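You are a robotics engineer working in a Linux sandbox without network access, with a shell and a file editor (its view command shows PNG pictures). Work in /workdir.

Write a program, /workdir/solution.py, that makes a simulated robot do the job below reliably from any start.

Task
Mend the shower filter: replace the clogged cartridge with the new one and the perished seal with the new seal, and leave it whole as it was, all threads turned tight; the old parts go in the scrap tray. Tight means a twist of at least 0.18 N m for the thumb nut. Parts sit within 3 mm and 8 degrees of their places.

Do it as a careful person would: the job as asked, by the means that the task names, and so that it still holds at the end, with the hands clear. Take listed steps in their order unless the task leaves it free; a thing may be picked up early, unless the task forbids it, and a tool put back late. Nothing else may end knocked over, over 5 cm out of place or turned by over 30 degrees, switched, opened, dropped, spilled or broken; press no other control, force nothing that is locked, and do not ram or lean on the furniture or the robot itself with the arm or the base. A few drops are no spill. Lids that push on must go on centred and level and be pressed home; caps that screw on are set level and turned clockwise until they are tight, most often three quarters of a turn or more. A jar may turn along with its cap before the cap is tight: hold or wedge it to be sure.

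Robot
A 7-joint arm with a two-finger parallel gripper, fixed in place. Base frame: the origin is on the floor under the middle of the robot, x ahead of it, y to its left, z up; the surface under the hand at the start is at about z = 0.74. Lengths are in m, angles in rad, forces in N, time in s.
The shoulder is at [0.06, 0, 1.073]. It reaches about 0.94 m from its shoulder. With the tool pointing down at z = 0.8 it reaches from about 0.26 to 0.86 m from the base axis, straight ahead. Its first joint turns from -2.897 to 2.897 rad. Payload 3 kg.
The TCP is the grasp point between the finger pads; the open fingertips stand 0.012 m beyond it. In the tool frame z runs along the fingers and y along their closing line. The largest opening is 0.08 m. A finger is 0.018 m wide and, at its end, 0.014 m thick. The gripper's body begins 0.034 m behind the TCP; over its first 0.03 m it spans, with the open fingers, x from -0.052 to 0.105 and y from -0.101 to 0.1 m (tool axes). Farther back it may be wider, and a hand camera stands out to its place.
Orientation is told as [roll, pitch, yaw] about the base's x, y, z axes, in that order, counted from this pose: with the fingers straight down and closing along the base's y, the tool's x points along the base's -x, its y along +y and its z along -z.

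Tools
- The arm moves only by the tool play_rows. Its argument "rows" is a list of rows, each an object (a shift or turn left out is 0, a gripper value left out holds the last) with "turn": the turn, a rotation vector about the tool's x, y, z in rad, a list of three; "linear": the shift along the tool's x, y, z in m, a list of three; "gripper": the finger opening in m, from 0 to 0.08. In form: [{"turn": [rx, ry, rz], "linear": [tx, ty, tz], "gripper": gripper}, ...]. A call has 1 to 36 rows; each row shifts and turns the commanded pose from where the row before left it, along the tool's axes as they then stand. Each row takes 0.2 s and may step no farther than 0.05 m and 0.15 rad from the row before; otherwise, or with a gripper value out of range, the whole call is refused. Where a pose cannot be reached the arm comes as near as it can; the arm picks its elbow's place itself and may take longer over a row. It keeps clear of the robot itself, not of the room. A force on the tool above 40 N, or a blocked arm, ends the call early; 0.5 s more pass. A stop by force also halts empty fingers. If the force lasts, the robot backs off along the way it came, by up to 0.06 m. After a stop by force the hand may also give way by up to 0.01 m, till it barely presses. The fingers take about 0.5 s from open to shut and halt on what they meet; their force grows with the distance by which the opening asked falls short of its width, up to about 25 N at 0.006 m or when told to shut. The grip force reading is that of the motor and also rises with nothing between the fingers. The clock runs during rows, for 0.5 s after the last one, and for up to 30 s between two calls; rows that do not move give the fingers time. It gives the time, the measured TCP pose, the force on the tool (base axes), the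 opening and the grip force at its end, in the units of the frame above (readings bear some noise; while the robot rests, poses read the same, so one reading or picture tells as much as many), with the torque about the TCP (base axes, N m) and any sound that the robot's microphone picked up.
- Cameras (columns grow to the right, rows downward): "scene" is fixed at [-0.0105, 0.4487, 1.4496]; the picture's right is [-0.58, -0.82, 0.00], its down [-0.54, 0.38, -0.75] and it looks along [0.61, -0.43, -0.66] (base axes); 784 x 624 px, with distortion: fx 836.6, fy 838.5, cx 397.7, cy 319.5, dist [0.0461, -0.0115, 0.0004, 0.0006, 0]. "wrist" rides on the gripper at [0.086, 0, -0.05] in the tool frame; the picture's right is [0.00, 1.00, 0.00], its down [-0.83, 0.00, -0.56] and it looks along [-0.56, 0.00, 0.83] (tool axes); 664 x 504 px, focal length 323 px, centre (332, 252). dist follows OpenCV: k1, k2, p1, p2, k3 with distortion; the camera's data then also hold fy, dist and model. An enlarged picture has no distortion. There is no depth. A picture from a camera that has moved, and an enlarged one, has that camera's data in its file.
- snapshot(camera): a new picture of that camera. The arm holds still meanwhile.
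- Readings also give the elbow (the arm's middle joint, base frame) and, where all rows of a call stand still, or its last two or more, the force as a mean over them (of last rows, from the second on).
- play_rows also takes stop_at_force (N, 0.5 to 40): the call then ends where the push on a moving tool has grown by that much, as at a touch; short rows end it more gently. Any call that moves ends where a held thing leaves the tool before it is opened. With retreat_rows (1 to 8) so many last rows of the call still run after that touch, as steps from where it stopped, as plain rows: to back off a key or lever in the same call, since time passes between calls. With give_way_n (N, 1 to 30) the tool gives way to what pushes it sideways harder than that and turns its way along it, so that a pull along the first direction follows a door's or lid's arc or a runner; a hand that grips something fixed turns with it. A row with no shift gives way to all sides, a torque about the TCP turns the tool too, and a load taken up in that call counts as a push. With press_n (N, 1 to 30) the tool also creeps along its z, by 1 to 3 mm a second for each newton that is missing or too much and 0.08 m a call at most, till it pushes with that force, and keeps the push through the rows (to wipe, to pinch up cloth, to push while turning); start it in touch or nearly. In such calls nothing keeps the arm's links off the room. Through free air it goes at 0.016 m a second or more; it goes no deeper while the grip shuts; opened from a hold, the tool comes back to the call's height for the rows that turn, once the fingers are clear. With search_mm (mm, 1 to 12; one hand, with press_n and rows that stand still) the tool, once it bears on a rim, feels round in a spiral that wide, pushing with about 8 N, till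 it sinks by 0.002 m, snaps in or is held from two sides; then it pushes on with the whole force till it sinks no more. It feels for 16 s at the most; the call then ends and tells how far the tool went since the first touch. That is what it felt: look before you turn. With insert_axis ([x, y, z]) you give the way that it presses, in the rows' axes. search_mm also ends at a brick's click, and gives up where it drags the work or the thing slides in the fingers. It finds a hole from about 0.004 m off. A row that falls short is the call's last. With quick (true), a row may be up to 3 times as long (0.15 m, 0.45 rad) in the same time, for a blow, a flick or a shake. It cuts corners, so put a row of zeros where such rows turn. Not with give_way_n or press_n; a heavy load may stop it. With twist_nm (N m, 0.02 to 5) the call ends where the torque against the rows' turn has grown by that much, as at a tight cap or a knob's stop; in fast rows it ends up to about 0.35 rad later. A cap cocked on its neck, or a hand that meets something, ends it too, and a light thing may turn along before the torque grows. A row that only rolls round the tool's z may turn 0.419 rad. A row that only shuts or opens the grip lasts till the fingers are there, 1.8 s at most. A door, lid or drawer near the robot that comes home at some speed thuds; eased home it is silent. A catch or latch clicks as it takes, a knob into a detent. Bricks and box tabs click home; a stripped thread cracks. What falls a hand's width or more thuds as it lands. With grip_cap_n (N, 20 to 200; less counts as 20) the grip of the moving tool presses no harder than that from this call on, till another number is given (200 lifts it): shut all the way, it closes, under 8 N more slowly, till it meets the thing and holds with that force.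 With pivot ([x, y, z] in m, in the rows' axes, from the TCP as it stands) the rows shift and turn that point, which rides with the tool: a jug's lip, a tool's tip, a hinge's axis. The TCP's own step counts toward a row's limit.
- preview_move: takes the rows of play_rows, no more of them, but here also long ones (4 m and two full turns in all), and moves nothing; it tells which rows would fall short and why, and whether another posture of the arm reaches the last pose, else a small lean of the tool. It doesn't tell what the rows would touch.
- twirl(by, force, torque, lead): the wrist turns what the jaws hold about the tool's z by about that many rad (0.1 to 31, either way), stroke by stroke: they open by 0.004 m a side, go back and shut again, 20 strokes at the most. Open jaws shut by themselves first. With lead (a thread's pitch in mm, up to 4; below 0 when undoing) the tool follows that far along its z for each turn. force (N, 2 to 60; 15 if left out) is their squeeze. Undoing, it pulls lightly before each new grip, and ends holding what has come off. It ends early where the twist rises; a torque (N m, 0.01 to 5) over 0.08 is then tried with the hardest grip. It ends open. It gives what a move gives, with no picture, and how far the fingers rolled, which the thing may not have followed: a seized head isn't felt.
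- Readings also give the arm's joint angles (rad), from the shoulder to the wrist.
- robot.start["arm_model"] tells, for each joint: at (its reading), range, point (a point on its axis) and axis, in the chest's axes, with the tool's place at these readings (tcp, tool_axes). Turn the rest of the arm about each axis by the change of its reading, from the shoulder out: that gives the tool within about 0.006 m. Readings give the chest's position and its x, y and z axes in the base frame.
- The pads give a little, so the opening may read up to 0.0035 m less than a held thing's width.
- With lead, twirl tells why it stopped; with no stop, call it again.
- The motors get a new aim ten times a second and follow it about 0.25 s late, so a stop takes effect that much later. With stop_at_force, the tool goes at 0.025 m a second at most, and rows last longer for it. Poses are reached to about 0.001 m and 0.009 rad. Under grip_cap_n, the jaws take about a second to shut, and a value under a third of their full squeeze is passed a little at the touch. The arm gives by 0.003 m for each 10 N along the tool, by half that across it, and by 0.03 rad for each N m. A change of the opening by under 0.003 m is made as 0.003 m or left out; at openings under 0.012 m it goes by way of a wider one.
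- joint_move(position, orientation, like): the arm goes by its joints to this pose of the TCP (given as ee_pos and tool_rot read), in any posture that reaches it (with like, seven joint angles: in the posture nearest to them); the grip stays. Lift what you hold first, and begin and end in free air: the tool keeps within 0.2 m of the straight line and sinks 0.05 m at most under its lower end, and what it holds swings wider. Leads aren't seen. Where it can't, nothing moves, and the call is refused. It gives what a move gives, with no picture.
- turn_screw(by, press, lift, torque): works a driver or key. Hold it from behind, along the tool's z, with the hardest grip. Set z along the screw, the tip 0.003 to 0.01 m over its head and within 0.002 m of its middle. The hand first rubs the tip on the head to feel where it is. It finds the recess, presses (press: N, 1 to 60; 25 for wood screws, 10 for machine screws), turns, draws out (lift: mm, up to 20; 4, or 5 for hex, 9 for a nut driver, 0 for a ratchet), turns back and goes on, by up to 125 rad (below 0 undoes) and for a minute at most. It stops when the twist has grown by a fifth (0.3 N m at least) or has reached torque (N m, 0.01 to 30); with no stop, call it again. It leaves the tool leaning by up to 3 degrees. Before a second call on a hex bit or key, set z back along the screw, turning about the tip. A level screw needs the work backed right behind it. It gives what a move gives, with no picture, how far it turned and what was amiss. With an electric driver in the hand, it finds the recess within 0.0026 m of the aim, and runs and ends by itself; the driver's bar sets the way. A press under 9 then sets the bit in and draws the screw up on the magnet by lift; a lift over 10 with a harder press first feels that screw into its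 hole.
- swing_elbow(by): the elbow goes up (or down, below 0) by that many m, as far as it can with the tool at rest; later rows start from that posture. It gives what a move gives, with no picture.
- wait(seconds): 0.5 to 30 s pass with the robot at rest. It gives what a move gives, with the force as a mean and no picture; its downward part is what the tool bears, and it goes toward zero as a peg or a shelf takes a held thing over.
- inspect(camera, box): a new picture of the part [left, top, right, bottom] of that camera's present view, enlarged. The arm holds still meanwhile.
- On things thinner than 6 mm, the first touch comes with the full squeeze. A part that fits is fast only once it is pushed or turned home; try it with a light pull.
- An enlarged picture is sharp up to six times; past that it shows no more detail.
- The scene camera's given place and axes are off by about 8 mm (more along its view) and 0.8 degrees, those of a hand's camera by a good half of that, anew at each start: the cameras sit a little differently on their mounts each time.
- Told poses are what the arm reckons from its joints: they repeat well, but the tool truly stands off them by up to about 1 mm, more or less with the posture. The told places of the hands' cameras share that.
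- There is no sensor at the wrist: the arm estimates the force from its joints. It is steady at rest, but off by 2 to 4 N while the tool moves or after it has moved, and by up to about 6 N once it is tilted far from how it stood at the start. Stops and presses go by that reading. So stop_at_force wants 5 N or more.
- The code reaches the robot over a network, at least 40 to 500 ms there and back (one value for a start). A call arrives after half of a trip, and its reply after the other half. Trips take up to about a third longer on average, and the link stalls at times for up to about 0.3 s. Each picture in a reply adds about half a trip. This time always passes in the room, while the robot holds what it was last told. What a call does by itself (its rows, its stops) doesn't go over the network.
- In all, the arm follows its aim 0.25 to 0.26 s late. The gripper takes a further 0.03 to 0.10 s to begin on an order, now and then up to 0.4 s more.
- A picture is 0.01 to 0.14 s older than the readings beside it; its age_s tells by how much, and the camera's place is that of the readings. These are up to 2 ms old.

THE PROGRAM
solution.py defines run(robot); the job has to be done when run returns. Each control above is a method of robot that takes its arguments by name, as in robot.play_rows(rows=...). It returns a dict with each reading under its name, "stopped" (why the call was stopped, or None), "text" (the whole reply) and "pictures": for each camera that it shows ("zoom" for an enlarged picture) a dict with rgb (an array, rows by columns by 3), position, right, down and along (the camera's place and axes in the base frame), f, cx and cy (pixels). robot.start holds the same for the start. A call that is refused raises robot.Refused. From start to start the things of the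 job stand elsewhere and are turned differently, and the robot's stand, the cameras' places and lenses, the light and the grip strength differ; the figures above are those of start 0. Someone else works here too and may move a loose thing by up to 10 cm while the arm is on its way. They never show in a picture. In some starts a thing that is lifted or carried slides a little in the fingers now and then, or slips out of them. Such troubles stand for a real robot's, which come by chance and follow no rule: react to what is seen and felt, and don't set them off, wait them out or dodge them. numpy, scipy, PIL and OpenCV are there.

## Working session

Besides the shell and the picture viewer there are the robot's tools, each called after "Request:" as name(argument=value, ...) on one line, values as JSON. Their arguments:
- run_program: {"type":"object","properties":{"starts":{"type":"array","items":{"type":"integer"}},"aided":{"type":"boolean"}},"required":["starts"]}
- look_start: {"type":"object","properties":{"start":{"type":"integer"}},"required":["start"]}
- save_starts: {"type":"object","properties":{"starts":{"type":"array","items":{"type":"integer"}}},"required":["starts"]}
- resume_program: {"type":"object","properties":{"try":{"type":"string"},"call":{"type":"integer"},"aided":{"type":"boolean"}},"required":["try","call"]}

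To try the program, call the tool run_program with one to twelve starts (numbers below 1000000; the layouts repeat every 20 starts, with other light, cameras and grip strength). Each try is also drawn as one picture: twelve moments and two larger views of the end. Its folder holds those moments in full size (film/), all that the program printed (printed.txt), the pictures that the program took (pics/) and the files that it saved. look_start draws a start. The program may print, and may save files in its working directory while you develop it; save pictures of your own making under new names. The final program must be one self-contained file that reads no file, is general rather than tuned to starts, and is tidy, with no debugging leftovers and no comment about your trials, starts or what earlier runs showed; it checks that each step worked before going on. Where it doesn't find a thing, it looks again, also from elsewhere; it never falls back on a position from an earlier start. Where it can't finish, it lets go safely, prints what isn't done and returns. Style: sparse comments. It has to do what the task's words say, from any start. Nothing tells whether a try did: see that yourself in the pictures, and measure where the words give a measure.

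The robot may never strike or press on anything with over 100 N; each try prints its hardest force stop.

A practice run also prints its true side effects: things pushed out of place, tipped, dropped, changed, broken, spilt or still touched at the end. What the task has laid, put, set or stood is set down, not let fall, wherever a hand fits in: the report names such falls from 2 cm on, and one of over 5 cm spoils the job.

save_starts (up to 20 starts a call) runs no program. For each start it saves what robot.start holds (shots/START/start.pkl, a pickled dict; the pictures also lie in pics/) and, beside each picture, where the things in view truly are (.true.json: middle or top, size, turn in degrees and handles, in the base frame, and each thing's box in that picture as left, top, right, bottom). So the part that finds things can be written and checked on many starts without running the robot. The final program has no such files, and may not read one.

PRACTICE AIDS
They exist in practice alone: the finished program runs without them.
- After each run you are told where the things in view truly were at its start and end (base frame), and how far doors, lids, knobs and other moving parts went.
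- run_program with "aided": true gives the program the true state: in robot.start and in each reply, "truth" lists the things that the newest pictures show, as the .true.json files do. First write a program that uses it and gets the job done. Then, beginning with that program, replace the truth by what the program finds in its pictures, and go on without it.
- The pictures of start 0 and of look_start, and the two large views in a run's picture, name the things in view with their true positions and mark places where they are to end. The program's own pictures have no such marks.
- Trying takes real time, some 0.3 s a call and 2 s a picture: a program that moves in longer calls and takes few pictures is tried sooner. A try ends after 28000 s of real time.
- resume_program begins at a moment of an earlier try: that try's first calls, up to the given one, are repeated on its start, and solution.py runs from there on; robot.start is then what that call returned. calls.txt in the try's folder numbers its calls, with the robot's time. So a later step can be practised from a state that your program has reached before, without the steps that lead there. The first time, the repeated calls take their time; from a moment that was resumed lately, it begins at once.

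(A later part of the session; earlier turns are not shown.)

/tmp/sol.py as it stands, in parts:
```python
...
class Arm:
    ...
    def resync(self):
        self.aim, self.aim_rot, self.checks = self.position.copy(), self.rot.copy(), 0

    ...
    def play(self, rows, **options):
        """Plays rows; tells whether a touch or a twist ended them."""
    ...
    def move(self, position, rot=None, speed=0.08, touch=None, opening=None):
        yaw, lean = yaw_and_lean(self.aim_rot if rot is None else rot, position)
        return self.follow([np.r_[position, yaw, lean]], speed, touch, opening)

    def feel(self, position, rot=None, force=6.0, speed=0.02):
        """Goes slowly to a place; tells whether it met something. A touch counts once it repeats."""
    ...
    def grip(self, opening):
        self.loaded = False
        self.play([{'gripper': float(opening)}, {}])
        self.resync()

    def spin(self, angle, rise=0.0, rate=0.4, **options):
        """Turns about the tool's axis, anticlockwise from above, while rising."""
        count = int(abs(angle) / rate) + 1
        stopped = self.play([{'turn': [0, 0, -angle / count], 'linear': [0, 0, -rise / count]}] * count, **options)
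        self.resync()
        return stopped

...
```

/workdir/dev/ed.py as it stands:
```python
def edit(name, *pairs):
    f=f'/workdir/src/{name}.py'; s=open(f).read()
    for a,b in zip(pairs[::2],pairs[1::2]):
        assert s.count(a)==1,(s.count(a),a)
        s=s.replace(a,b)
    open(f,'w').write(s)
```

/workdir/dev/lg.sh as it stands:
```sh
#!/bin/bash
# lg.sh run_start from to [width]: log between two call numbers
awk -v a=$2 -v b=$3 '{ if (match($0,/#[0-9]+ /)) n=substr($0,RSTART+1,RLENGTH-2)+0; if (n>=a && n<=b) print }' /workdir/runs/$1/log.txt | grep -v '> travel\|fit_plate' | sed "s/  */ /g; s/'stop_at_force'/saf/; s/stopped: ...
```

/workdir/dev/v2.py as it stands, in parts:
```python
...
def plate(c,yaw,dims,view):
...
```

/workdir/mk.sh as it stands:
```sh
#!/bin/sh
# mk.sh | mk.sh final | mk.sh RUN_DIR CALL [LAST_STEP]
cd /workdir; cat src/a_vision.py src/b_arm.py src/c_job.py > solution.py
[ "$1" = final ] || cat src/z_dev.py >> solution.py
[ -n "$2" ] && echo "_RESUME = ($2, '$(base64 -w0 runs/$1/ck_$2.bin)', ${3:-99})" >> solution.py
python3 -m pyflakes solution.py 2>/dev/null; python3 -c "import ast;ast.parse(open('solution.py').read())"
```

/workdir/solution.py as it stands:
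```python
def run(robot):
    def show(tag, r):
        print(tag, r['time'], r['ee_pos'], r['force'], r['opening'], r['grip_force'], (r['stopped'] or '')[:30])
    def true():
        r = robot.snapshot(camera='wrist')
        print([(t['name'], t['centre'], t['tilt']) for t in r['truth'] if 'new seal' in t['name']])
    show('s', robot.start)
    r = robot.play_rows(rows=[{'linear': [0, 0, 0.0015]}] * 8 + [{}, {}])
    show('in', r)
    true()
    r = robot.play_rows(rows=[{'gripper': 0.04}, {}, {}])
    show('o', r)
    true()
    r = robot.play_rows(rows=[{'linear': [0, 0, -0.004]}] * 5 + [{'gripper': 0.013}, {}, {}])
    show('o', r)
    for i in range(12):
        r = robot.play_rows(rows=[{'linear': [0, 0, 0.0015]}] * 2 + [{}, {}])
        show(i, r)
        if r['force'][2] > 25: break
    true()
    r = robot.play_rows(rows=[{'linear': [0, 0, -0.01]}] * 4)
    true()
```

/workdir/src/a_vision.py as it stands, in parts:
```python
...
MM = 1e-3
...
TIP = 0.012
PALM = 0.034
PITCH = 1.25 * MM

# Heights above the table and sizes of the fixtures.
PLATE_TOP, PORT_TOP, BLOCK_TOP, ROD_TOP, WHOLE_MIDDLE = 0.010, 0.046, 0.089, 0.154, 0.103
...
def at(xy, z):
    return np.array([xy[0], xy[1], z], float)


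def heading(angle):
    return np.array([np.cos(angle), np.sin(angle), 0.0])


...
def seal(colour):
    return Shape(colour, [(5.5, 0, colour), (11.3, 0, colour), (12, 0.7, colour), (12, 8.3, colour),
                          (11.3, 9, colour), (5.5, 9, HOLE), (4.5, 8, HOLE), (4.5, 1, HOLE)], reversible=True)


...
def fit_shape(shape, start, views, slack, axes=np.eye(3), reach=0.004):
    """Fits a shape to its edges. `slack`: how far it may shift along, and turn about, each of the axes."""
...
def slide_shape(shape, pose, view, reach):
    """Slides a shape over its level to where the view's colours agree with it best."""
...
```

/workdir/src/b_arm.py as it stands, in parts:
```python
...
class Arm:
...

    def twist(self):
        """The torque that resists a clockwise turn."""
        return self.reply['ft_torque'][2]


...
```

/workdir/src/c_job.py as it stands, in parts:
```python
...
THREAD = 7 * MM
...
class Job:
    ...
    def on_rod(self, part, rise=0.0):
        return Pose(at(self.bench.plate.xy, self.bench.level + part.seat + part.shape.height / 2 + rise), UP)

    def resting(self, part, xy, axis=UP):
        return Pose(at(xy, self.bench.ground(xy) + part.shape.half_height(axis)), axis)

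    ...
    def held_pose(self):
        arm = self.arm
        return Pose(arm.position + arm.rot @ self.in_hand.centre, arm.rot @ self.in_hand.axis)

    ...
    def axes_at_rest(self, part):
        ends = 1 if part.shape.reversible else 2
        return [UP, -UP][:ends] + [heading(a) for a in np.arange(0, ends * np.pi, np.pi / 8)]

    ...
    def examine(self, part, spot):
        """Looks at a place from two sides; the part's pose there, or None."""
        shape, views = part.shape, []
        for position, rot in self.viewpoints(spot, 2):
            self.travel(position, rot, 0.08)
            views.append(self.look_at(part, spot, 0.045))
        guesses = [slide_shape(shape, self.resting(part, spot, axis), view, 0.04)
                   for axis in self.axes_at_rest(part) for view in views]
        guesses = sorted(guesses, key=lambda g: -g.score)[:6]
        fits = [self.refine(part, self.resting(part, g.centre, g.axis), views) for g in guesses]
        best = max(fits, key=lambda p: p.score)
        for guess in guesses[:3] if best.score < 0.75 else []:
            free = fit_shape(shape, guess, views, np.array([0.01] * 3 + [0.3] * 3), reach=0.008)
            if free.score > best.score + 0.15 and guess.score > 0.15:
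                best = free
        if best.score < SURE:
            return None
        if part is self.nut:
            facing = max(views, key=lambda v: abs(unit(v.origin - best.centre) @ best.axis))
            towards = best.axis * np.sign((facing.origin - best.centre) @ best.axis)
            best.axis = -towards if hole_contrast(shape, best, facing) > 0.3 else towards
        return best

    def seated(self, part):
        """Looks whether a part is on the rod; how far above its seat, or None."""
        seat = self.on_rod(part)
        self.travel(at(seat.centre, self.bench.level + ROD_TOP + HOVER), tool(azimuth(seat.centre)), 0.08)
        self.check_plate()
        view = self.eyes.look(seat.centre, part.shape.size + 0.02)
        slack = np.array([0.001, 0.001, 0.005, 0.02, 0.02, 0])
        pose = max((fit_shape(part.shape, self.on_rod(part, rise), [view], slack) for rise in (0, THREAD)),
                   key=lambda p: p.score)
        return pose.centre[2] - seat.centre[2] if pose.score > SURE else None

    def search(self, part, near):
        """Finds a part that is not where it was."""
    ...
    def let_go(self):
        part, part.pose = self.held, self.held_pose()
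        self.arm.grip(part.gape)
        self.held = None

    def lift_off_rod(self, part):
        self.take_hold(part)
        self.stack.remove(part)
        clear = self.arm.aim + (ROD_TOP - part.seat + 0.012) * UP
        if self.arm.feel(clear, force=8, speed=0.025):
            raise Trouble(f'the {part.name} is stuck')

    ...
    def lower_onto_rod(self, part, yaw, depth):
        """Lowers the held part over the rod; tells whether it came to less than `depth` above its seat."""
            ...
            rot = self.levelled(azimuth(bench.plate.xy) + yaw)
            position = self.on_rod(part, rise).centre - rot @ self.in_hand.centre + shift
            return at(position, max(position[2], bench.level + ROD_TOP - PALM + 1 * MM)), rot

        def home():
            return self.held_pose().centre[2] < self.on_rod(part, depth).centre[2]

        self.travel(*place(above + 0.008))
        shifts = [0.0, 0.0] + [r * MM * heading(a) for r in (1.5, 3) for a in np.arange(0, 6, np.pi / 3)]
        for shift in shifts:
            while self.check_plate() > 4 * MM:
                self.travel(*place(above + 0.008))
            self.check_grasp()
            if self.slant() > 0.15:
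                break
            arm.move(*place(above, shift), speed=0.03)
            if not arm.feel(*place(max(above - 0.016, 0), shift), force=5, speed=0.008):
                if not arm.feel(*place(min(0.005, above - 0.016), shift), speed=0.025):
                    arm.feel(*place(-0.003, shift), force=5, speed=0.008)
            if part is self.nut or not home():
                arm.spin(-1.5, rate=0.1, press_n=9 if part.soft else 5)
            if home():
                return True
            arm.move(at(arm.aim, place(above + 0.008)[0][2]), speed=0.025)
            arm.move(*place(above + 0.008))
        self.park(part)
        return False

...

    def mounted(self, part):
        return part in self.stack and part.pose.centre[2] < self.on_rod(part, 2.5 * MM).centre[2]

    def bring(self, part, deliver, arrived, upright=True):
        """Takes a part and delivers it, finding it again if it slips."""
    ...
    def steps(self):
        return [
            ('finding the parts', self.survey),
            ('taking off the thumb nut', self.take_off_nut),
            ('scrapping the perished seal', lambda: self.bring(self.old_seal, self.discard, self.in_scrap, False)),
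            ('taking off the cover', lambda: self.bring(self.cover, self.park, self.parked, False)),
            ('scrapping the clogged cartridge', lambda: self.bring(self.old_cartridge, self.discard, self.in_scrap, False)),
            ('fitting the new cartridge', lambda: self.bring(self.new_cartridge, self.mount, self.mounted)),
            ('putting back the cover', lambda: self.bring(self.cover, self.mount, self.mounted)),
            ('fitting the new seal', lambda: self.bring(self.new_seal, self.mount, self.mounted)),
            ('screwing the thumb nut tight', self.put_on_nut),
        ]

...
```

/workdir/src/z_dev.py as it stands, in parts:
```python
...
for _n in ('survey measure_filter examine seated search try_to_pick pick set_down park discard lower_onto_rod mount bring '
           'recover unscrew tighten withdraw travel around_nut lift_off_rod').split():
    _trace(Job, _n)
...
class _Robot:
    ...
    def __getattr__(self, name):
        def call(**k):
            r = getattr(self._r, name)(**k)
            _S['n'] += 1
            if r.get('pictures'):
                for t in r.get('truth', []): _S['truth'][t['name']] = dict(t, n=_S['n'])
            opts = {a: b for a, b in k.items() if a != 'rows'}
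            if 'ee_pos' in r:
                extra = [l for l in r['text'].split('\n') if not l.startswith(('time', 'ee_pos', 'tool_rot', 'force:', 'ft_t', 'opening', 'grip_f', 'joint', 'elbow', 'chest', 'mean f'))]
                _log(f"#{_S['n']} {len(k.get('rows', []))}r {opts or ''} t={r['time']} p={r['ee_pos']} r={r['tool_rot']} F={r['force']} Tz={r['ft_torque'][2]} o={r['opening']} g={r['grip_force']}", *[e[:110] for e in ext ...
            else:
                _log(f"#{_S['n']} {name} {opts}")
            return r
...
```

View /workdir/dev/m.png

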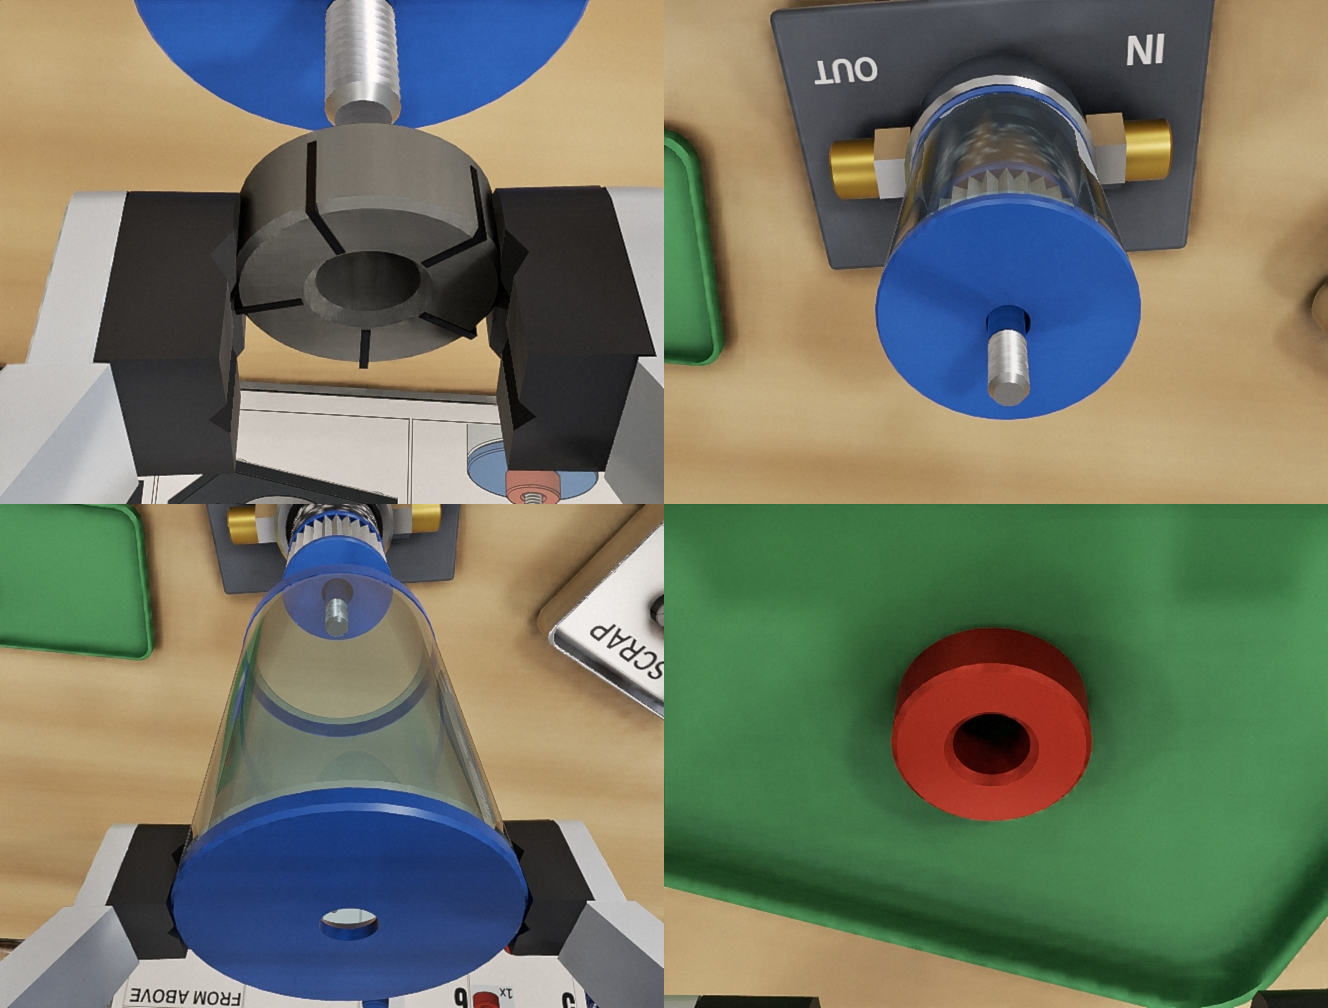

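```bash
cd /workdir; ls runs/014_start3 runs/012_start3; for r in runs/0*; do [ -f $r/printed.txt ] && echo "$r: $(head -c 150 $r/printed.txt | tr '\n' ' ')"; done | tail -12; grep -n 'left the tool' runs/*/log.txt | sed 's/  */ /g' | cut -c1-170
```

```text
runs/012_start3:
calls.txt
film
film.png
log.txt
pics
printed.txt
solution.py
state.pkl

runs/014_start3:
calls.txt
ck_0.bin
ck_109.bin
ck_126.bin
ck_142.bin
ck_164.bin
ck_203.bin
ck_21.bin
ck_91.bin
film
film.png
log.txt
pics
printed.txt
solution.py
state.pkl
runs/011_start8: {'stopped': None, 'text': 'would fall short: row 1 (row 1: the arm is stretched; short by 0.172 m and 0.0 rad; no clear posture reaches the last pose 
runs/011_start9: {'stopped': None, 'text': 'would fall short: row 1 (row 1: the arm is stretched; short by 0.276 m and 0.0 rad; no clear posture reaches the last pose 
runs/012_start3: Stopped: the new seal could not be picked up. Not done: fitting the new seal, screwing the thumb nut tight. 
runs/013_start3: 0.023 0.0228 0.0 0.0228 None [([0.732, -0.156, 0.748], [0.024, 0.024, 0.009])] 0.022 0.0221 1.1 0.0221 None [([0.731, -0.157, 0.759], [0.024, 0.024, 0
runs/014_start2: Stopped: the new seal does not go onto the rod. Not done: fitting the new seal, screwing the thumb nut tight. 
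runs/014_start3: Stopped: the new seal does not go onto the rod. Not done: fitting the new seal, screwing the thumb nut tight. 
runs/015_start3: hover [0.6667, 0.0797, 0.912] [-0.8, 0.7, 1.8] 0.0198 10.7 False [([0.667, 0.079, 0.902], 0)] 0.907 [0.6666, 0.0795, 0.9072] [-1.3, 1.3, 1.4] 0.0198 1
runs/016_start3: 0.9 [0.6666, 0.0797, 0.9065] [-1.5, 2.3, 1.6] 0.0198 10.8 True [([0.667, 0.079, 0.897], 1)] 0.888 [0.6666, 0.0797, 0.9063] [-1.5, 2.4, 1.7] 0.0198 11.
runs/017_start3: py", line 1486, in wrapped     r = fn(*a, **k)   File "solution.py", line 1316, in bring     self.recover(part)     ~~~~~~~~~~~~^^^^^^   File "solutio
runs/018_start3: s 366.2 [0.6663, 0.0801, 0.9049] [-1.5, 0.1, -1.3] 0.0211 4.7  0 367.6 [0.6663, 0.0801, 0.9049] [-2.6, 0.1, 3.8] 0.0211 4.7  1 368.9 [0.6664, 0.0804, 
runs/019_start3: s 366.2 [0.6663, 0.0801, 0.9049] [-1.5, 0.1, -1.3] 0.0211 4.7  in 368.9 [0.6665, 0.0801, 0.8995] [-2.7, 2.6, 8.5] 0.0221 12.1  [('new seal', [0.667, 0
runs/020_start3: s 366.2 [0.6663, 0.0801, 0.9049] [-1.5, 0.1, -1.3] 0.0211 4.7  in 368.9 [0.6665, 0.0801, 0.8995] [-2.7, 2.6, 8.5] 0.0221 12.1  [('new seal', [0.667, 0
runs/012_start3/log.txt:127: #84 34r t=155.6 p=[0.5426, 0.0635, 0.8569] r=[0.0, 0.0, 0.623] F=[-1.1, 0.0, 2.4] Tz=-0.06 o=0.0 heard: thud stopped in row 26: the held thin
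runs/014_start2/log.txt:127: #83 36r t=169.3 p=[0.6504, 0.1805, 0.8246] r=[0.0, -0.005, 0.271] F=[0.1, 0.8, -1.1] Tz=0.01 o=0.0 g=25.5 heard: thud stopped in row 32: the 
runs/014_start3/log.txt:303: #172 6r t=293.8 p=[0.5293, -0.0419, 0.8401] r=[0.0, -0.002, -0.082] F=[-2.3, 1.2, 2.8] Tz=-0.01 o=0.0 g=31.5 stopped in row 6: the held thing
runs/017_start3/log.txt:200: #348 23r t=601.5 p=[0.5649, -0.0123, 0.8297] r=[0.007, -0.066, 0.045] F=[-0.7, 0.0, 1.7] Tz=0.0 o=0.0191 g=0.1 stopped in row 16: the held th
runs/017_start3/log.txt:1234: #1059 23r t=1862.6 p=[0.623, 0.0428, 0.9068] r=[0.002, 0.004, 0.265] F=[-3.4, -0.4, 1.0] Tz=-0.18 o=0.0198 g=0.1 heard: thud stopped in row 
```

```bash
cd /workdir/dev; python3 - <<'EOF'
from ed import edit
edit('b_arm', '''    def twist(self):
''', '''    def press(self, force, angle):
        """Pushes along the tool's axis while turning about it, then eases off."""
        self.spin(angle, rate=0.08, press_n=force)
        self.play([{'linear': [0, 0, -GIVE * max(self.reply['force'][2] - 2, 0)]}])
        self.resync()

    def twist(self):
''')
edit('a_vision', 'PITCH = 1.25 * MM\n', 'PITCH = 1.25 * MM\nGIVE = 0.3 * MM  # of the arm, per newton\n')
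edit('c_job',
'''        shifts = [0.0, 0.0] + [r * MM * heading(a) for r in (1.5, 3) for a in np.arange(0, 6, np.pi / 3)]
        for shift in shifts:
''', '''        for shift in [0.0, 0.0] + [2 * MM * heading(a) for a in np.arange(4) * np.pi / 2]:
''',
'''                arm.spin(-1.5, rate=0.1, press_n=9 if part.soft else 5)
''', '''                arm.press(18 if part.soft else 5, -1.2)
''',
'''    def mounted(self, part):
''', '''    def push_on(self, seal):
        """Pushes the held seal, a tight fit, down the rod."""
        arm = self.arm
        if not self.lower_onto_rod(seal, 0.3, ROD_TOP - seal.seat - 4 * MM):
            return False
        arm.grip(0)
        for angle in (1.2, -1.2, 1.2):
            arm.press(28, angle)
            if self.held_pose().centre[2] < self.on_rod(seal, 2 * MM).centre[2]:
                break
        self.let_go()
        top = self.held_top = seal.pose.centre[2] + seal.shape.height / 2
        arm.move(at(self.bench.plate.xy, top + TIP + 0.008), speed=0.04)
        arm.grip(0.014)
        arm.press(20, 0.6)
        self.search(seal, self.bench.plate.xy)
        return self.mounted(seal)

    def mounted(self, part):
''',
"self.bring(self.new_seal, self.mount, self.mounted)", "self.bring(self.new_seal, self.push_on, self.mounted)",
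'''        pose = max((fit_shape(part.shape, self.on_rod(part, rise), [view], slack) for rise in (0, THREAD)),
                   key=lambda p: p.score)
''', '''        rises = np.arange(0, ROD_TOP - part.seat + THREAD / 2, THREAD)[[0, 1, -2, -1]]
        pose = max((fit_shape(part.shape, self.on_rod(part, rise), [view], slack) for rise in set(rises)),
                   key=lambda p: p.score)
''',
'''        guesses = [slide_shape(shape, self.resting(part, spot, axis), view, 0.04)
                   for axis in self.axes_at_rest(part) for view in views]
''', '''        if not views:
            return None
        guesses = [slide_shape(shape, self.resting(part, spot, axis), view, 0.04)
                   for axis in self.axes_at_rest(part) for view in views]
''',
'''        if self.arm.feel(clear, force=8, speed=0.025):
''', '''        if self.arm.feel(clear, force=25, speed=0.025):
''',
'top = self.held_top = seal', 'top = seal')
edit('z_dev', "'recover unscrew tighten", "'push_on start_thread recover unscrew tighten")
EOF
cd ..; ./mk.sh 014_start3 203
```

```text
(no output)
```

Request:
resume_program(try="014_start3", call=203, aided=true)

```text
start 3: the program ran to its end; ended at 794 s after 324 calls; force stops 1, the hardest at 40 N; side effects: none; picture: runs/021_start3/film.png
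truly, at the start (base frame, m): filter head middle [0.661, 0.08, 0.817], turned -84.0 degrees; carbon block middle [0.661, 0.08, 0.811], turned -84.0 degrees; new cartridge middle [0.731, -0.086, 0.762], turned -91.0 degrees; filter cover middle [0.661, 0.08, 0.828], turned -84.0 degrees; new seal middle [0.73, -0.156, 0.748], turned -91.0 degrees; thumb nut middle [0.661, 0.08, 0.89], turned -84.0 degrees; clogged cartridge middle [0.661, 0.08, 0.847], turned -84.0 degrees; perished seal middle [0.661, 0.08, 0.875], turned -84.0 degrees; scrap top [0.71, 0.322, 0.744], turned -116.0 degrees; scrap tray middle [0.71, 0.322, 0.754], turned -116.0 degrees
truly, at the end (base frame, m): filter head middle [0.671, 0.08, 0.817], turned 52.0 degrees; carbon block middle [0.67, 0.079, 0.811], turned 52.0 degrees; new cartridge middle [0.67, 0.079, 0.847], turned 55.0 degrees; filter cover middle [0.671, 0.08, 0.828], turned 129.0 degrees; new seal middle [0.67, 0.08, 0.875], turned 137.0 degrees; thumb nut middle [0.671, 0.08, 0.89], turned -121.0 degrees; clogged cartridge middle [0.728, 0.356, 0.762], turned -61.0 degrees; perished seal middle [0.706, 0.314, 0.748], turned -86.0 degrees; scrap top [0.71, 0.322, 0.744], turned -116.0 degrees; filter tray middle [0.731, -0.116, 0.745], turned -91.0 degrees; scrap tray middle [0.71, 0.322, 0.754], turned -116.0 degrees; filter leaflet middle [1.089, 0.146, 0.873], turned -90.0 degrees
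Stopped: the thumb nut does not get tight. Not done: screwing the thumb nut tight.
```

```bash
cd /workdir; dev/lg.sh 021_start3 215 345 175 | grep -v 'inspect\|snapshot\|around_nut\| wait \| 0r ' | sed 's/ r=\[[-0-9.]*,[-0-9.]*,/ y=[/; s/stopped.*force on the tool changed.*/TOUCH/' | cut -c1-165| head -110
```

```text
 #215 27r t=361.7 p=[0.6662,0.079,0.9245] y=[0.416] F=[-2.3,-0.9,0.9] Tz=-0.18 o=0.0211 g=4.6
 < check_plate() = 0.0003 R([0.6661 0.0804] 100.4) TRUE [0.666,0.079,0.817] yaw-80.0 tilt0 [0.74,0.894] @216
 < check_grasp() = None in_hand P([-0.0004 0.0001 0.0081] ax[-0.04 -0. -1. ] s0.88) world P([0.6665 0.0793 0.9164] ax[0.03 0.01 1. ] s0.00) TRUE [0.667,0.078,0.915] 
 #218 3r t=363.2 p=[0.665,0.0792,0.9157] y=[0.424] F=[-1.3,1.8,1.7] Tz=0.1 o=0.0211 g=5.0
 #219 11r {saf: 5} t=365.6 p=[0.6659,0.0798,0.9058] y=[0.424] F=[-1.0,1.2,1.3] Tz=-0.03 o=0.0211 g=5.0 TOUCH
 #220 2r t=366.6 p=[0.666,0.0799,0.9083] y=[0.424] F=[-1.0,1.4,0.7] Tz=-0.12 o=0.0211 g=4.9
 #221 6r {saf: 5} t=367.8 p=[0.6658,0.0799,0.9062] y=[0.424] F=[-1.4,0.7,1.9] Tz=-0.04 o=0.0211 g=4.5 TOUCH
 #222 16r {'press_n': 18} t=371.5 p=[0.6662,0.0793,0.8863] y=[-0.777] F=[-3.5,-1.0,12.7] Tz=-0.05 o=0.0218 g=12.1
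 #223 1r t=372.4 p=[0.6662,0.0793,0.8863] y=[-0.777] F=[-0.9,-0.6,5.4] Tz=-0.05 o=0.0218 g=12.8
 < lower_onto_rod = True 
 #224 2r t=373.5 p=[0.6662,0.0793,0.8863] y=[-0.782] F=[-1.8,-0.3,7.4] Tz=-0.17 o=0.0215 g=39.6
 #225 16r {'press_n': 28} t=377.3 p=[0.6658,0.0808,0.8838] y=[0.406] F=[-14.5,0.7,30.9] Tz=-0.59 o=0.0215 g=40.2
 #226 1r t=378.1 p=[0.6659,0.0808,0.8838] y=[0.412] F=[-7.9,0.6,13.6] Tz=-0.31 o=0.0215 g=40.6
 #227 2r t=380.2 p=[0.6658,0.0808,0.8839] y=[0.412] F=[-1.5,0.6,3.8] Tz=-0.18 o=0.0376 g=0.2
 #228 5r t=381.8 p=[0.6666,0.0797,0.8964] y=[0.421] F=[-2.3,0.9,0.7] Tz=-0.28 o=0.0376 g=0.1
 #229 2r t=383.0 p=[0.6667,0.0798,0.8963] y=[0.421] F=[-2.2,0.9,0.8] Tz=-0.27 o=0.0135 g=0.1
 #230 8r {'press_n': 20} t=384.9 p=[0.6686,0.0808,0.8931] y=[0.805] F=[-2.6,0.1,1.2] Tz=-0.16 o=0.0135 g=0.1 stops so far: 1,the hardest at 40 N stopped in row 7:
 #231 1r t=385.7 p=[0.6687,0.081,0.8932] y=[0.805] F=[-2.6,0.0,1.5] Tz=-0.14 o=0.0135 g=0.0 stops so far: 1,the hardest at 40 N
 > search(new seal,[0.6661 0.0804])
 > seated(new seal)
 #232 2r t=386.8 p=[0.6684,0.0811,0.9041] y=[0.805] F=[-2.1,1.1,-0.4] Tz=-0.08 o=0.0135 g=0.0 stops so far: 1,the hardest at 40 N
 #233 9r t=389.1 p=[0.6663,0.0802,0.9397] y=[0.124] F=[-1.6,-0.5,0.5] Tz=-0.08 o=0.0799 g=0.0 stops so far: 1,the hardest at 40 N
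 < check_plate() = 0.0004 R([0.6665 0.0803] 100.4) TRUE [0.666,0.079,0.817] yaw-80.0 tilt0 [0.74,0.894] @234
 < seated = 0.0007 TRUE [0.666,0.08,0.876] yaw6.0 tilt0 [0.871,0.88] @235
 < search = None P([0.6665 0.0803 0.8767] ax[0. 0. 1.] s0.00) TRUE [0.666,0.08,0.876] yaw6.0 tilt0 [0.871,0.88] @235
 < push_on = True 
CHECKPOINT 235 8
> bring(thumb nut,_,_)
 > pick(thumb nut,True)
 > try_to_pick(thumb nut,True)
 < plan_grasp(thumb nut,True) = [[0.5161 0.0761 0.7544],rot[0.15 0. 0. ],0.0454] 
 #236 2r t=390.7 p=[0.6663,0.0804,0.9396] y=[0.126] F=[-1.3,-0.7,0.5] Tz=-0.08 o=0.0799 g=0.1 stops so far: 1,the hardest at 40 N
 #237 12r t=393.7 p=[0.5163,0.0763,0.7995] y=[0.141] F=[-0.6,-0.4,1.5] Tz=-0.01 o=0.0455 g=0.1 stops so far: 1,the hardest at 40 N
 < refine(thumb nut,P([0.5161 0.0761 0.7514] ax[0. 0. 1.] s0.87),[v238]) = P([0.5158 0.0759 0.7512] ax[0. 0. 1.] s0.88) TRUE [0.515,0.075,0.75] yaw-5.0 tilt0 [0.74,0
 #239 2r t=394.9 p=[0.5162,0.076,0.7987] y=[0.141] F=[-0.9,-0.6,1.3] Tz=0.04 o=0.0455 g=0.1 stops so far: 1,the hardest at 40 N
 #240 10r {saf: 6.0} t=397.5 p=[0.5161,0.0759,0.7541] y=[0.141] F=[-2.1,0.6,2.0] Tz=0.02 o=0.0455 g=0.0 stops so far: 1,the hardest at 40 N
 < refine(thumb nut,P([0.5158 0.0759 0.7512] ax[0. 0. 1.] s0.88),[v241]) = P([0.516 0.0759 0.7513] ax[0. 0. 1.] s0.83) TRUE [0.515,0.075,0.75] yaw-5.0 tilt0 [0.74,0.
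 #242 2r t=398.9 p=[0.5159,0.076,0.7542] y=[0.148] F=[-2.0,0.3,2.2] Tz=0.07 o=0.0304 g=41.9 stops so far: 1,the hardest at 40 N
 #243 6r t=400.7 p=[0.5161,0.077,0.7737] y=[0.148] F=[-1.3,1.7,-0.9] Tz=-0.12 o=0.0304 g=41.9 stops so far: 1,the hardest at 40 N
 < try_to_pick = True 
 < check_grasp() = None in_hand P([-0.0001 -0. 0.0027] ax[ 0.03 0. -1. ] s0.98) world P([0.5162 0.077 0.771 ] ax[-0.03 -0. 1. ] s0.00) TRUE [0.515,0.076,0.77] yaw-5.
 > start_thread(thumb nut)
 > lower_onto_rod(thumb nut,2.8000,0.0090)
 #245 34r t=408.4 p=[0.6661,0.079,0.9247] y=[2.92] F=[-2.7,0.3,1.2] Tz=-0.19 o=0.0304 g=41.8 stops so far: 1,the hardest at 40 N
 < check_plate() = 0.0004 R([0.6661 0.0802] 100.3) TRUE [0.666,0.079,0.817] yaw-80.0 tilt0 [0.74,0.894] @246
 < check_grasp() = None in_hand P([ 0.0016 -0.0006 0.0064] ax[ 0.04 0.01 -1. ] s0.81) world P([0.668 0.0792 0.9183] ax[ 0. -0.01 1. ] s0.00) TRUE [0.667,0.078,0.917]
 #248 2r t=410.0 p=[0.6642,0.0801,0.9199] y=[2.918] F=[-1.5,0.3,2.6] Tz=-0.09 o=0.0304 g=41.8 stops so far: 1,the hardest at 40 N
 #249 11r {saf: 5} t=412.8 p=[0.6647,0.0799,0.9054] y=[2.918] F=[1.1,0.6,5.3] Tz=0.0 o=0.0304 g=42.1 stops so far: 1,the hardest at 40 N
 #250 1r {saf: 6.0} t=413.8 p=[0.6647,0.0799,0.9054] y=[2.918] F=[-1.1,1.0,2.7] Tz=0.02 o=0.0304 g=42.2 stops so far: 1,the hardest at 40 N stopped in row 1: the f
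 #251 2r t=414.8 p=[0.6647,0.0799,0.9054] y=[2.918] F=[-1.0,1.4,0.0] Tz=0.01 o=0.0304 g=42.0 stops so far: 1,the hardest at 40 N
 #252 1r {saf: 6.0} t=415.6 p=[0.6647,0.0799,0.9054] y=[2.918] F=[1.8,2.1,5.8] Tz=-0.05 o=0.0304 g=42.1 stops so far: 1,the hardest at 40 N
 #253 7r {saf: 5} t=416.8 p=[0.6647,0.0799,0.9054] y=[2.918] F=[-1.4,0.8,2.2] Tz=-0.02 o=0.0304 g=42.3 stops so far: 1,the hardest at 40 N stopped in row 3: the forc
 #254 2r t=417.8 p=[0.6645,0.0799,0.9054] y=[2.918] F=[2.7,0.4,-1.2] Tz=0.01 o=0.0304 g=42.0 stops so far: 1,the hardest at 40 N
 #255 8r {saf: 5} t=419.3 p=[0.6643,0.0799,0.9054] y=[2.918] F=[-0.4,0.4,1.7] Tz=-0.03 o=0.0304 g=41.8 stops so far: 1,the hardest at 40 N stopped in row 4: the fo
 #256 16r {'press_n': 5} t=423.1 p=[0.6643,0.0803,0.9053] y=[1.723] F=[1.8,1.3,5.2] Tz=-0.03 o=0.0304 g=42.2 stops so far: 1,the hardest at 40 N
 #257 1r t=423.9 p=[0.6642,0.0803,0.9054] y=[1.723] F=[1.3,1.2,1.7] Tz=-0.03 o=0.0304 g=41.9 stops so far: 1,the hardest at 40 N
 < lower_onto_rod = True 
 #258 2r t=425.1 p=[0.6633,0.0794,0.9037] y=[1.721] F=[-2.0,2.1,0.6] Tz=-0.01 o=0.0452 g=0.0 stops so far: 1,the hardest at 40 N
 < start_thread = True 
> tighten()
 #259 3r t=426.3 p=[0.6638,0.0799,0.9042] y=[2.931] F=[-2.4,1.1,0.5] Tz=0.15 o=0.0452 g=0.1 stops so far: 1,the hardest at 40 N
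 < check_plate() = 0.0002 R([0.6663 0.0801] 100.3) TRUE [0.666,0.079,0.817] yaw-80.0 tilt0 [0.74,0.894] @260
 #261 2r {saf: 8} t=427.4 p=[0.6662,0.0796,0.9007] y=[2.904] F=[-3.2,1.0,1.5] Tz=-0.05 o=0.0452 g=0.0 stops so far: 1,the hardest at 40 N
 #262 2r t=428.6 p=[0.6662,0.0797,0.9009] y=[2.906] F=[-3.2,1.0,1.4] Tz=-0.06 o=0.031 g=41.8 stops so far: 1,the hardest at 40 N
 #263 36r {'twist_nm': 0.35} t=436.8 p=[0.6656,0.0804,0.9001] y=[-1.29] F=[-5.4,0.5,1.8] Tz=-0.17 o=0.031 g=41.7 stops so far: 1,the hardest at 40 N
 #264 2r t=438.0 p=[0.6664,0.0801,0.9011] y=[-1.29] F=[-3.0,0.7,0.2] Tz=-0.19 o=0.0459 g=0.1 stops so far: 1,the hardest at 40 N
 #265 11r t=440.8 p=[0.666,0.08,0.901] y=[2.927] F=[-2.5,0.2,2.0] Tz=-0.07 o=0.0459 g=0.2 stops so far: 1,the hardest at 40 N
 < check_plate() = 0.0001 R([0.6663 0.0802] 100.2) TRUE [0.666,0.079,0.817] yaw-80.0 tilt0 [0.74,0.894] @266
 #267 1r {saf: 8} t=441.8 p=[0.6664,0.0797,0.9] y=[2.91] F=[-2.5,-0.1,2.3] Tz=0.0 o=0.0459 g=0.0 stops so far: 1,the hardest at 40 N
 #268 2r t=443.0 p=[0.6663,0.0795,0.9] y=[2.91] F=[-2.7,-0.5,2.3] Tz=0.04 o=0.031 g=42.1 stops so far: 1,the hardest at 40 N
 #269 36r {'twist_nm': 0.35} t=450.9 p=[0.6664,0.0807,0.8992] y=[-1.288] F=[-0.9,2.2,0.9] Tz=-0.01 o=0.0307 g=42.0 stops so far: 1,the hardest at 40 N
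 #270 2r t=452.1 p=[0.6662,0.0798,0.9] y=[-1.288] F=[-3.6,1.9,0.6] Tz=-0.24 o=0.0459 g=0.0 stops so far: 1,the hardest at 40 N
 #271 11r t=454.9 p=[0.6665,0.08,0.9005] y=[2.932] F=[-2.2,-0.1,2.0] Tz=-0.17 o=0.0459 g=0.1 stops so far: 1,the hardest at 40 N
 < check_plate() = 0.0012 R([0.6673 0.0808] 99.2) TRUE [0.667,0.08,0.817] yaw-81.0 tilt0 [0.74,0.894] @272
 #273 1r {saf: 8} t=455.8 p=[0.667,0.0807,0.8993] y=[2.915] F=[-3.7,0.0,1.1] Tz=-0.15 o=0.0459 g=0.1 stops so far: 1,the hardest at 40 N
 #274 2r t=457.0 p=[0.667,0.0802,0.8989] y=[2.915] F=[-3.5,-0.7,1.2] Tz=-0.3 o=0.031 g=42.0 stops so far: 1,the hardest at 40 N
 #275 36r {'twist_nm': 0.35} t=458.3 p=[0.667,0.0802,0.8989] y=[2.703] F=[-1.4,0.7,0.6] Tz=0.01 o=0.031 g=41.9 stops so far: 1,the hardest at 40 N stopped in row 
 < mean_twist() = 0.0175 
 #280 2r t=463.6 p=[0.667,0.0802,0.8989] y=[2.702] F=[-1.2,1.0,0.7] Tz=-0.01 o=0.0459 g=0.1 stops so far: 1,the hardest at 40 N
 < mean_twist() = -0.0050 
 #285 1r t=468.8 p=[0.667,0.0805,0.8991] y=[2.922] F=[-2.0,0.1,0.6] Tz=-0.09 o=0.0459 g=0.0 stops so far: 1,the hardest at 40 N
 < check_plate() = 0.0001 R([0.6673 0.0809] 99.3) TRUE [0.667,0.08,0.817] yaw-81.0 tilt0 [0.74,0.894] @286
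 #287 1r {saf: 8} t=469.8 p=[0.667,0.0804,0.899] y=[2.922] F=[-2.2,0.0,0.8] Tz=-0.1 o=0.0459 g=0.1 stops so far: 1,the hardest at 40 N
 #288 2r t=471.5 p=[0.667,0.0803,0.8991] y=[2.922] F=[-2.0,-0.1,0.9] Tz=-0.11 o=0.031 g=41.8 stops so far: 1,the hardest at 40 N
 #289 36r {'twist_nm': 0.35} t=482.5 p=[0.667,0.0807,0.8983] y=[-1.281] F=[-5.0,-0.6,1.5] Tz=-0.03 o=0.031 g=42.5 stops so far: 1,the hardest at 40 N
 #290 2r t=483.7 p=[0.6675,0.0808,0.8994] y=[-1.281] F=[-1.1,-0.6,0.6] Tz=-0.08 o=0.0449 g=0.1 stops so far: 1,the hardest at 40 N
 #291 11r t=486.5 p=[0.6674,0.0809,0.8993] y=[2.93] F=[-1.6,1.5,-0.4] Tz=-0.14 o=0.0449 g=0.0 stops so far: 1,the hardest at 40 N
 < check_plate() = 0.0003 R([0.6674 0.0806] 99.3) TRUE [0.667,0.08,0.817] yaw-81.0 tilt0 [0.74,0.894] @292
 #293 1r {saf: 8} t=487.4 p=[0.6675,0.0808,0.8992] y=[2.913] F=[-1.4,1.5,0.2] Tz=-0.02 o=0.0449 g=0.0 stops so far: 1,the hardest at 40 N
 #294 2r t=488.6 p=[0.6673,0.0802,0.8981] y=[2.913] F=[-1.9,0.5,0.7] Tz=0.02 o=0.031 g=42.4 stops so far: 1,the hardest at 40 N
 #295 36r {'twist_nm': 0.35} t=496.4 p=[0.6669,0.0811,0.897] y=[-1.285] F=[-5.8,1.0,1.0] Tz=-0.16 o=0.031 g=41.8 stops so far: 1,the hardest at 40 N
 #296 2r t=497.6 p=[0.6677,0.0806,0.8981] y=[-1.286] F=[-3.2,0.8,0.7] Tz=-0.16 o=0.0449 g=0.0 stops so far: 1,the hardest at 40 N
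 #297 11r t=500.4 p=[0.6672,0.0801,0.8983] y=[2.93] F=[-2.0,-0.3,0.2] Tz=-0.12 o=0.0449 g=0.0 stops so far: 1,the hardest at 40 N
 < check_plate() = 0.0001 R([0.6674 0.0807] 99.3) TRUE [0.667,0.08,0.817] yaw-81.0 tilt0 [0.74,0.894] @298
 #299 1r {saf: 8} t=501.3 p=[0.6676,0.0813,0.8973] y=[2.915] F=[-3.0,-0.7,1.8] Tz=-0.02 o=0.0449 g=0.2 stops so far: 1,the hardest at 40 N
 #300 2r t=502.5 p=[0.6674,0.0801,0.8971] y=[2.913] F=[-3.8,-2.9,1.4] Tz=0.12 o=0.031 g=42.1 stops so far: 1,the hardest at 40 N
 #301 36r {'twist_nm': 0.35} t=511.1 p=[0.6674,0.0807,0.8965] y=[-1.285] F=[-1.8,-0.2,-1.8] Tz=-0.19 o=0.031 g=42.5 stops so far: 1,the hardest at 40 N
 #302 2r t=513.0 p=[0.6676,0.0807,0.8971] y=[-1.285] F=[-0.9,-0.9,1.1] Tz=-0.19 o=0.0449 g=0.1 stops so far: 1,the hardest at 40 N
 #303 11r t=515.8 p=[0.6675,0.0812,0.8981] y=[2.929] F=[-2.9,1.5,2.0] Tz=-0.09 o=0.0449 g=0.0 stops so far: 1,the hardest at 40 N
 < check_plate() = 0.0007 R([0.668 0.0803] 99.6) TRUE [0.667,0.08,0.817] yaw-80.0 tilt0 [0.74,0.894] @304
 #305 1r {saf: 8} t=516.8 p=[0.6684,0.0803,0.8966] y=[2.913] F=[-3.2,0.9,1.9] Tz=-0.03 o=0.0449 g=0.1 stops so far: 1,the hardest at 40 N
 #306 2r t=518.5 p=[0.6679,0.0801,0.8961] y=[2.913] F=[-3.4,0.5,1.6] Tz=0.01 o=0.031 g=41.9 stops so far: 1,the hardest at 40 N
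 #307 36r {'twist_nm': 0.35} t=526.7 p=[0.6679,0.0814,0.8952] y=[-1.284] F=[-4.5,4.3,0.5] Tz=-0.12 o=0.031 g=41.3 stops so far: 1,the hardest at 40 N
 #308 2r t=527.9 p=[0.6687,0.0801,0.8962] y=[-1.286] F=[-2.6,2.4,0.6] Tz=-0.2 o=0.0459 g=0.2 stops so far: 1,the hardest at 40 N
 #309 11r t=530.8 p=[0.6685,0.0803,0.8963] y=[2.924] F=[-4.0,0.6,1.0] Tz=-0.05 o=0.0459 g=0.1 stops so far: 1,the hardest at 40 N
 < check_plate() = 0.0009 R([0.6684 0.081 ] 99.0) TRUE [0.668,0.08,0.817] yaw-81.0 tilt0 [0.74,0.894] @310
 #311 1r {saf: 8} t=531.8 p=[0.6685,0.0806,0.8961] y=[2.92] F=[-3.5,0.8,0.9] Tz=-0.06 o=0.0459 g=0.1 stops so far: 1,the hardest at 40 N
 #312 2r t=533.0 p=[0.6679,0.0809,0.8961] y=[2.92] F=[-3.0,0.7,0.9] Tz=-0.11 o=0.0307 g=42.2 stops so far: 1,the hardest at 40 N
 #313 36r {'twist_nm': 0.35} t=543.1 p=[0.6679,0.0806,0.8952] y=[-1.281] F=[-1.9,0.0,-1.2] Tz=-0.04 o=0.0307 g=42.3 stops so far: 1,the hardest at 40 N
 #314 2r t=545.1 p=[0.6679,0.0806,0.8959] y=[-1.281] F=[-2.3,-0.2,0.1] Tz=-0.12 o=0.0455 g=0.1 stops so far: 1,the hardest at 40 N
```

```bash
cd /workdir; sed -i "s/'mean f'))\]/'mean f', 'force stops', 'stops so'))]/" src/z_dev.py; sed -i "s/  \*\/ \/g; /  *\/ \/g; s\/stops so far: [0-9]*, the hardest at [0-9]* N\/\/; /" dev/lg.sh; dev/lg.sh 021_start3 315 470 175 | grep 'twist\|check_plate' | sed 's/ r=\[[-0-9.]*,[-0-9.]*,/ y=[/; s/stopped.*force on the tool changed.*/TOUCH/; s/TRUE.*yaw/yaw/; s/tilt.*//' | cut -c1-165| head -70; grep '#230 ' runs/021_start3/log.txt
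```

```text
 < check_plate() = 0.0002 R([0.6685 0.081 ] 98.9) yaw-81.0 
 #319 36r {'twist_nm': 0.35} t=557.8 p=[0.6681,0.0813,0.8945] y=[-1.288] F=[-5.3,-0.4,1.3] Tz=-0.09 o=0.0307 g=41.7 
 < check_plate() = 0.0000 R([0.6685 0.081 ] 99.0) yaw-81.0 
 #325 36r {'twist_nm': 0.35} t=571.6 p=[0.6679,0.0811,0.8934] y=[-0.26] F=[-3.0,0.2,1.7] Tz=-0.12 o=0.0304 g=41.7  stopped in row 28: the torque grew by the amount 
 < mean_twist() = -0.0050 
 < mean_twist() = 0.0675 
 < check_plate() = 0.0004 R([0.6685 0.0813] 97.9) yaw-82.0 
 #339 36r {'twist_nm': 0.35} t=586.9 p=[0.6679,0.0818,0.8941] y=[2.881] F=[-3.0,2.3,3.3] Tz=-0.08 o=0.0304 g=42.2  stopped in row 2: the torque grew by the amount a
 < mean_twist() = -0.0500 
 < mean_twist() = 0.0150 
 < check_plate() = 0.0011 R([0.6682 0.0824] 96.7) yaw-83.0 
 #353 36r {'twist_nm': 0.35} t=600.6 p=[0.6685,0.0824,0.894] y=[2.862] F=[-1.5,0.2,1.0] Tz=-0.37 o=0.0304 g=42.1  stopped in row 2: the torque grew by the amount as
 < mean_twist() = -0.1325 
 < mean_twist() = -0.0975 
 < check_plate() = 0.0003 R([0.668 0.0826] 95.4) yaw-85.0 
 #367 36r {'twist_nm': 0.35} t=614.5 p=[0.6685,0.0824,0.8941] y=[2.853] F=[-2.2,1.7,0.7] Tz=-0.15 o=0.0304 g=42.0  stopped in row 2: the torque grew by the amount as
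 < mean_twist() = -0.0100 
 < mean_twist() = 0.0300 
 < check_plate() = 0.0001 R([0.6681 0.0825] 95.5) yaw-85.0 
 #381 36r {'twist_nm': 0.35} t=628.7 p=[0.6676,0.0823,0.8939] y=[2.782] F=[-2.5,0.0,0.7] Tz=-0.2 o=0.0304 g=42.0  stopped in row 3: the torque grew by the amount ask
 < mean_twist() = -0.1650 
 < mean_twist() = -0.0475 
 < check_plate() = 0.0001 R([0.668 0.0826] 96.3) yaw-84.0 
 #395 36r {'twist_nm': 0.35} t=642.6 p=[0.6676,0.0823,0.8938] y=[2.768] F=[-3.2,-0.3,0.9] Tz=-0.49 o=0.0304 g=40.3  stopped in row 3: the torque grew by the amount a
 < mean_twist() = -0.1550 
 < mean_twist() = 0.0300 
 < check_plate() = 0.0002 R([0.6679 0.0827] 96.7) yaw-83.0 
 #409 36r {'twist_nm': 0.35} t=656.7 p=[0.6675,0.0823,0.8938] y=[2.738] F=[-2.5,0.9,-0.5] Tz=-0.48 o=0.0304 g=39.6  stopped in row 3: the torque grew by the amount a
 < mean_twist() = -0.2775 
 < mean_twist() = 0.0000 
 < check_plate() = 0.0001 R([0.6679 0.0828] 97.2) yaw-83.0 
 #423 36r {'twist_nm': 0.35} t=670.9 p=[0.6676,0.0823,0.8938] y=[2.672] F=[0.0,-1.0,1.4] Tz=-0.47 o=0.0304 g=39.3  stopped in row 3: the torque grew by the amount as
 < mean_twist() = -0.2650 
 < mean_twist() = -0.1125 
 < check_plate() = 0.0002 R([0.6676 0.0828] 94.4) yaw-86.0 
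 #437 36r {'twist_nm': 0.35} t=686.8 p=[0.6677,0.0835,0.8934] y=[2.234] F=[-3.9,-1.2,0.3] Tz=-0.24 o=0.0304 g=42.0  stopped in row 8: the torque grew by the amount a
 < mean_twist() = -0.0975 
 < mean_twist() = -0.1100 
 < check_plate() = 0.0017 R([0.6673 0.0844] 71.6) yaw-108.0 
 #451 36r {'twist_nm': 0.35} t=700.9 p=[0.667,0.0842,0.8936] y=[2.737] F=[-2.8,-2.9,0.9] Tz=-0.23 o=0.0304 g=40.3  stopped in row 3: the torque grew by the amount a
 < mean_twist() = -0.1525 
 < mean_twist() = -0.1200 
 < check_plate() = 0.0007 R([0.668 0.0848] 70.0) yaw-110.0 
 #465 36r {'twist_nm': 0.35} t=715.5 p=[0.6681,0.0842,0.8936] y=[2.703] F=[-2.9,0.8,1.1] Tz=-0.6 o=0.0304 g=42.4  stopped in row 3: the torque grew by the amount ask
 < mean_twist() = -0.1975 
    #230 8r {'press_n': 20} t=384.9 p=[0.6686, 0.0808, 0.8931] r=[-0.009, -0.04, 0.805] F=[-2.6, 0.1, 1.2] Tz=-0.16 o=0.0135 g=0.1 stops so far: 1, the hardest at 40 N stopped in row 7: the force on the tool passed its limit at 40 N (the readings are from after the stop); the c
```

```bash
cd /workdir; cp solution.py /tmp/keep.py; sed -n 322,326p runs/021_start3/calls.txt; cat > solution.py <<'EOF'
def run(robot):
    f = open('log.txt', 'w')
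    def true():
        r = robot.snapshot(camera='wrist')
        t = {t['name']: t for t in r['truth']}
        return [t[n]['yaw'] for n in ('thumb nut', 'filter head', 'filter cover', 'new seal') if n in t], t['thumb nut']['centre'][2]
    def show(r):
        print(r['tool_rot'][2], 'Tz', r['ft_torque'][2], r['force'], r['grip_force'], true(), (r['stopped'] or '')[:30], file=f, flush=True)
    show(robot.play_rows(rows=[{'turn': [0, 0, 0.2], 'linear': [0, 0, 0.00004]}] * 11 + [{}, {}]))
    for i in range(24):
        show(robot.play_rows(rows=[{'turn': [0, 0, 0.08]}, {}, {}, {}]))
    show(robot.play_rows(rows=[{'gripper': 0.045}, {}, {}, {}]))
EOF
```

```text
322 561.9 s snapshot
323 562.8 s play_rows
324 564.5 s play_rows
325 571.6 s play_rows
326 572.7 s wait
```

Request:
resume_program(try="021_start3", call=324, aided=true)

```text
start 3: the program ran to its end; ended at 612 s after 52 calls; force stops 1, the hardest at 40 N; side effects: none; picture: runs/022_start3/film.png
truly, at the start (base frame, m): filter head middle [0.661, 0.08, 0.817], turned -84.0 degrees; carbon block middle [0.661, 0.08, 0.811], turned -84.0 degrees; new cartridge middle [0.731, -0.086, 0.762], turned -91.0 degrees; filter cover middle [0.661, 0.08, 0.828], turned -84.0 degrees; new seal middle [0.73, -0.156, 0.748], turned -91.0 degrees; thumb nut middle [0.661, 0.08, 0.89], turned -84.0 degrees; clogged cartridge middle [0.661, 0.08, 0.847], turned -84.0 degrees; perished seal middle [0.661, 0.08, 0.875], turned -84.0 degrees; scrap top [0.71, 0.322, 0.744], turned -116.0 degrees; scrap tray middle [0.71, 0.322, 0.754], turned -116.0 degrees
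truly, at the end (base frame, m): filter head middle [0.668, 0.081, 0.817], turned -179.0 degrees; carbon block middle [0.668, 0.08, 0.811], turned -179.0 degrees; new cartridge middle [0.668, 0.08, 0.847], turned -176.0 degrees; filter cover middle [0.668, 0.08, 0.828], turned -101.0 degrees; new seal middle [0.668, 0.08, 0.875], turned -93.0 degrees; thumb nut middle [0.668, 0.081, 0.89], turned 27.0 degrees; filter tray middle [0.731, -0.116, 0.745], turned -91.0 degrees; scrap tray middle [0.71, 0.322, 0.754], turned -116.0 degrees; filter leaflet middle [1.089, 0.146, 0.873], turned -90.0 degrees
```

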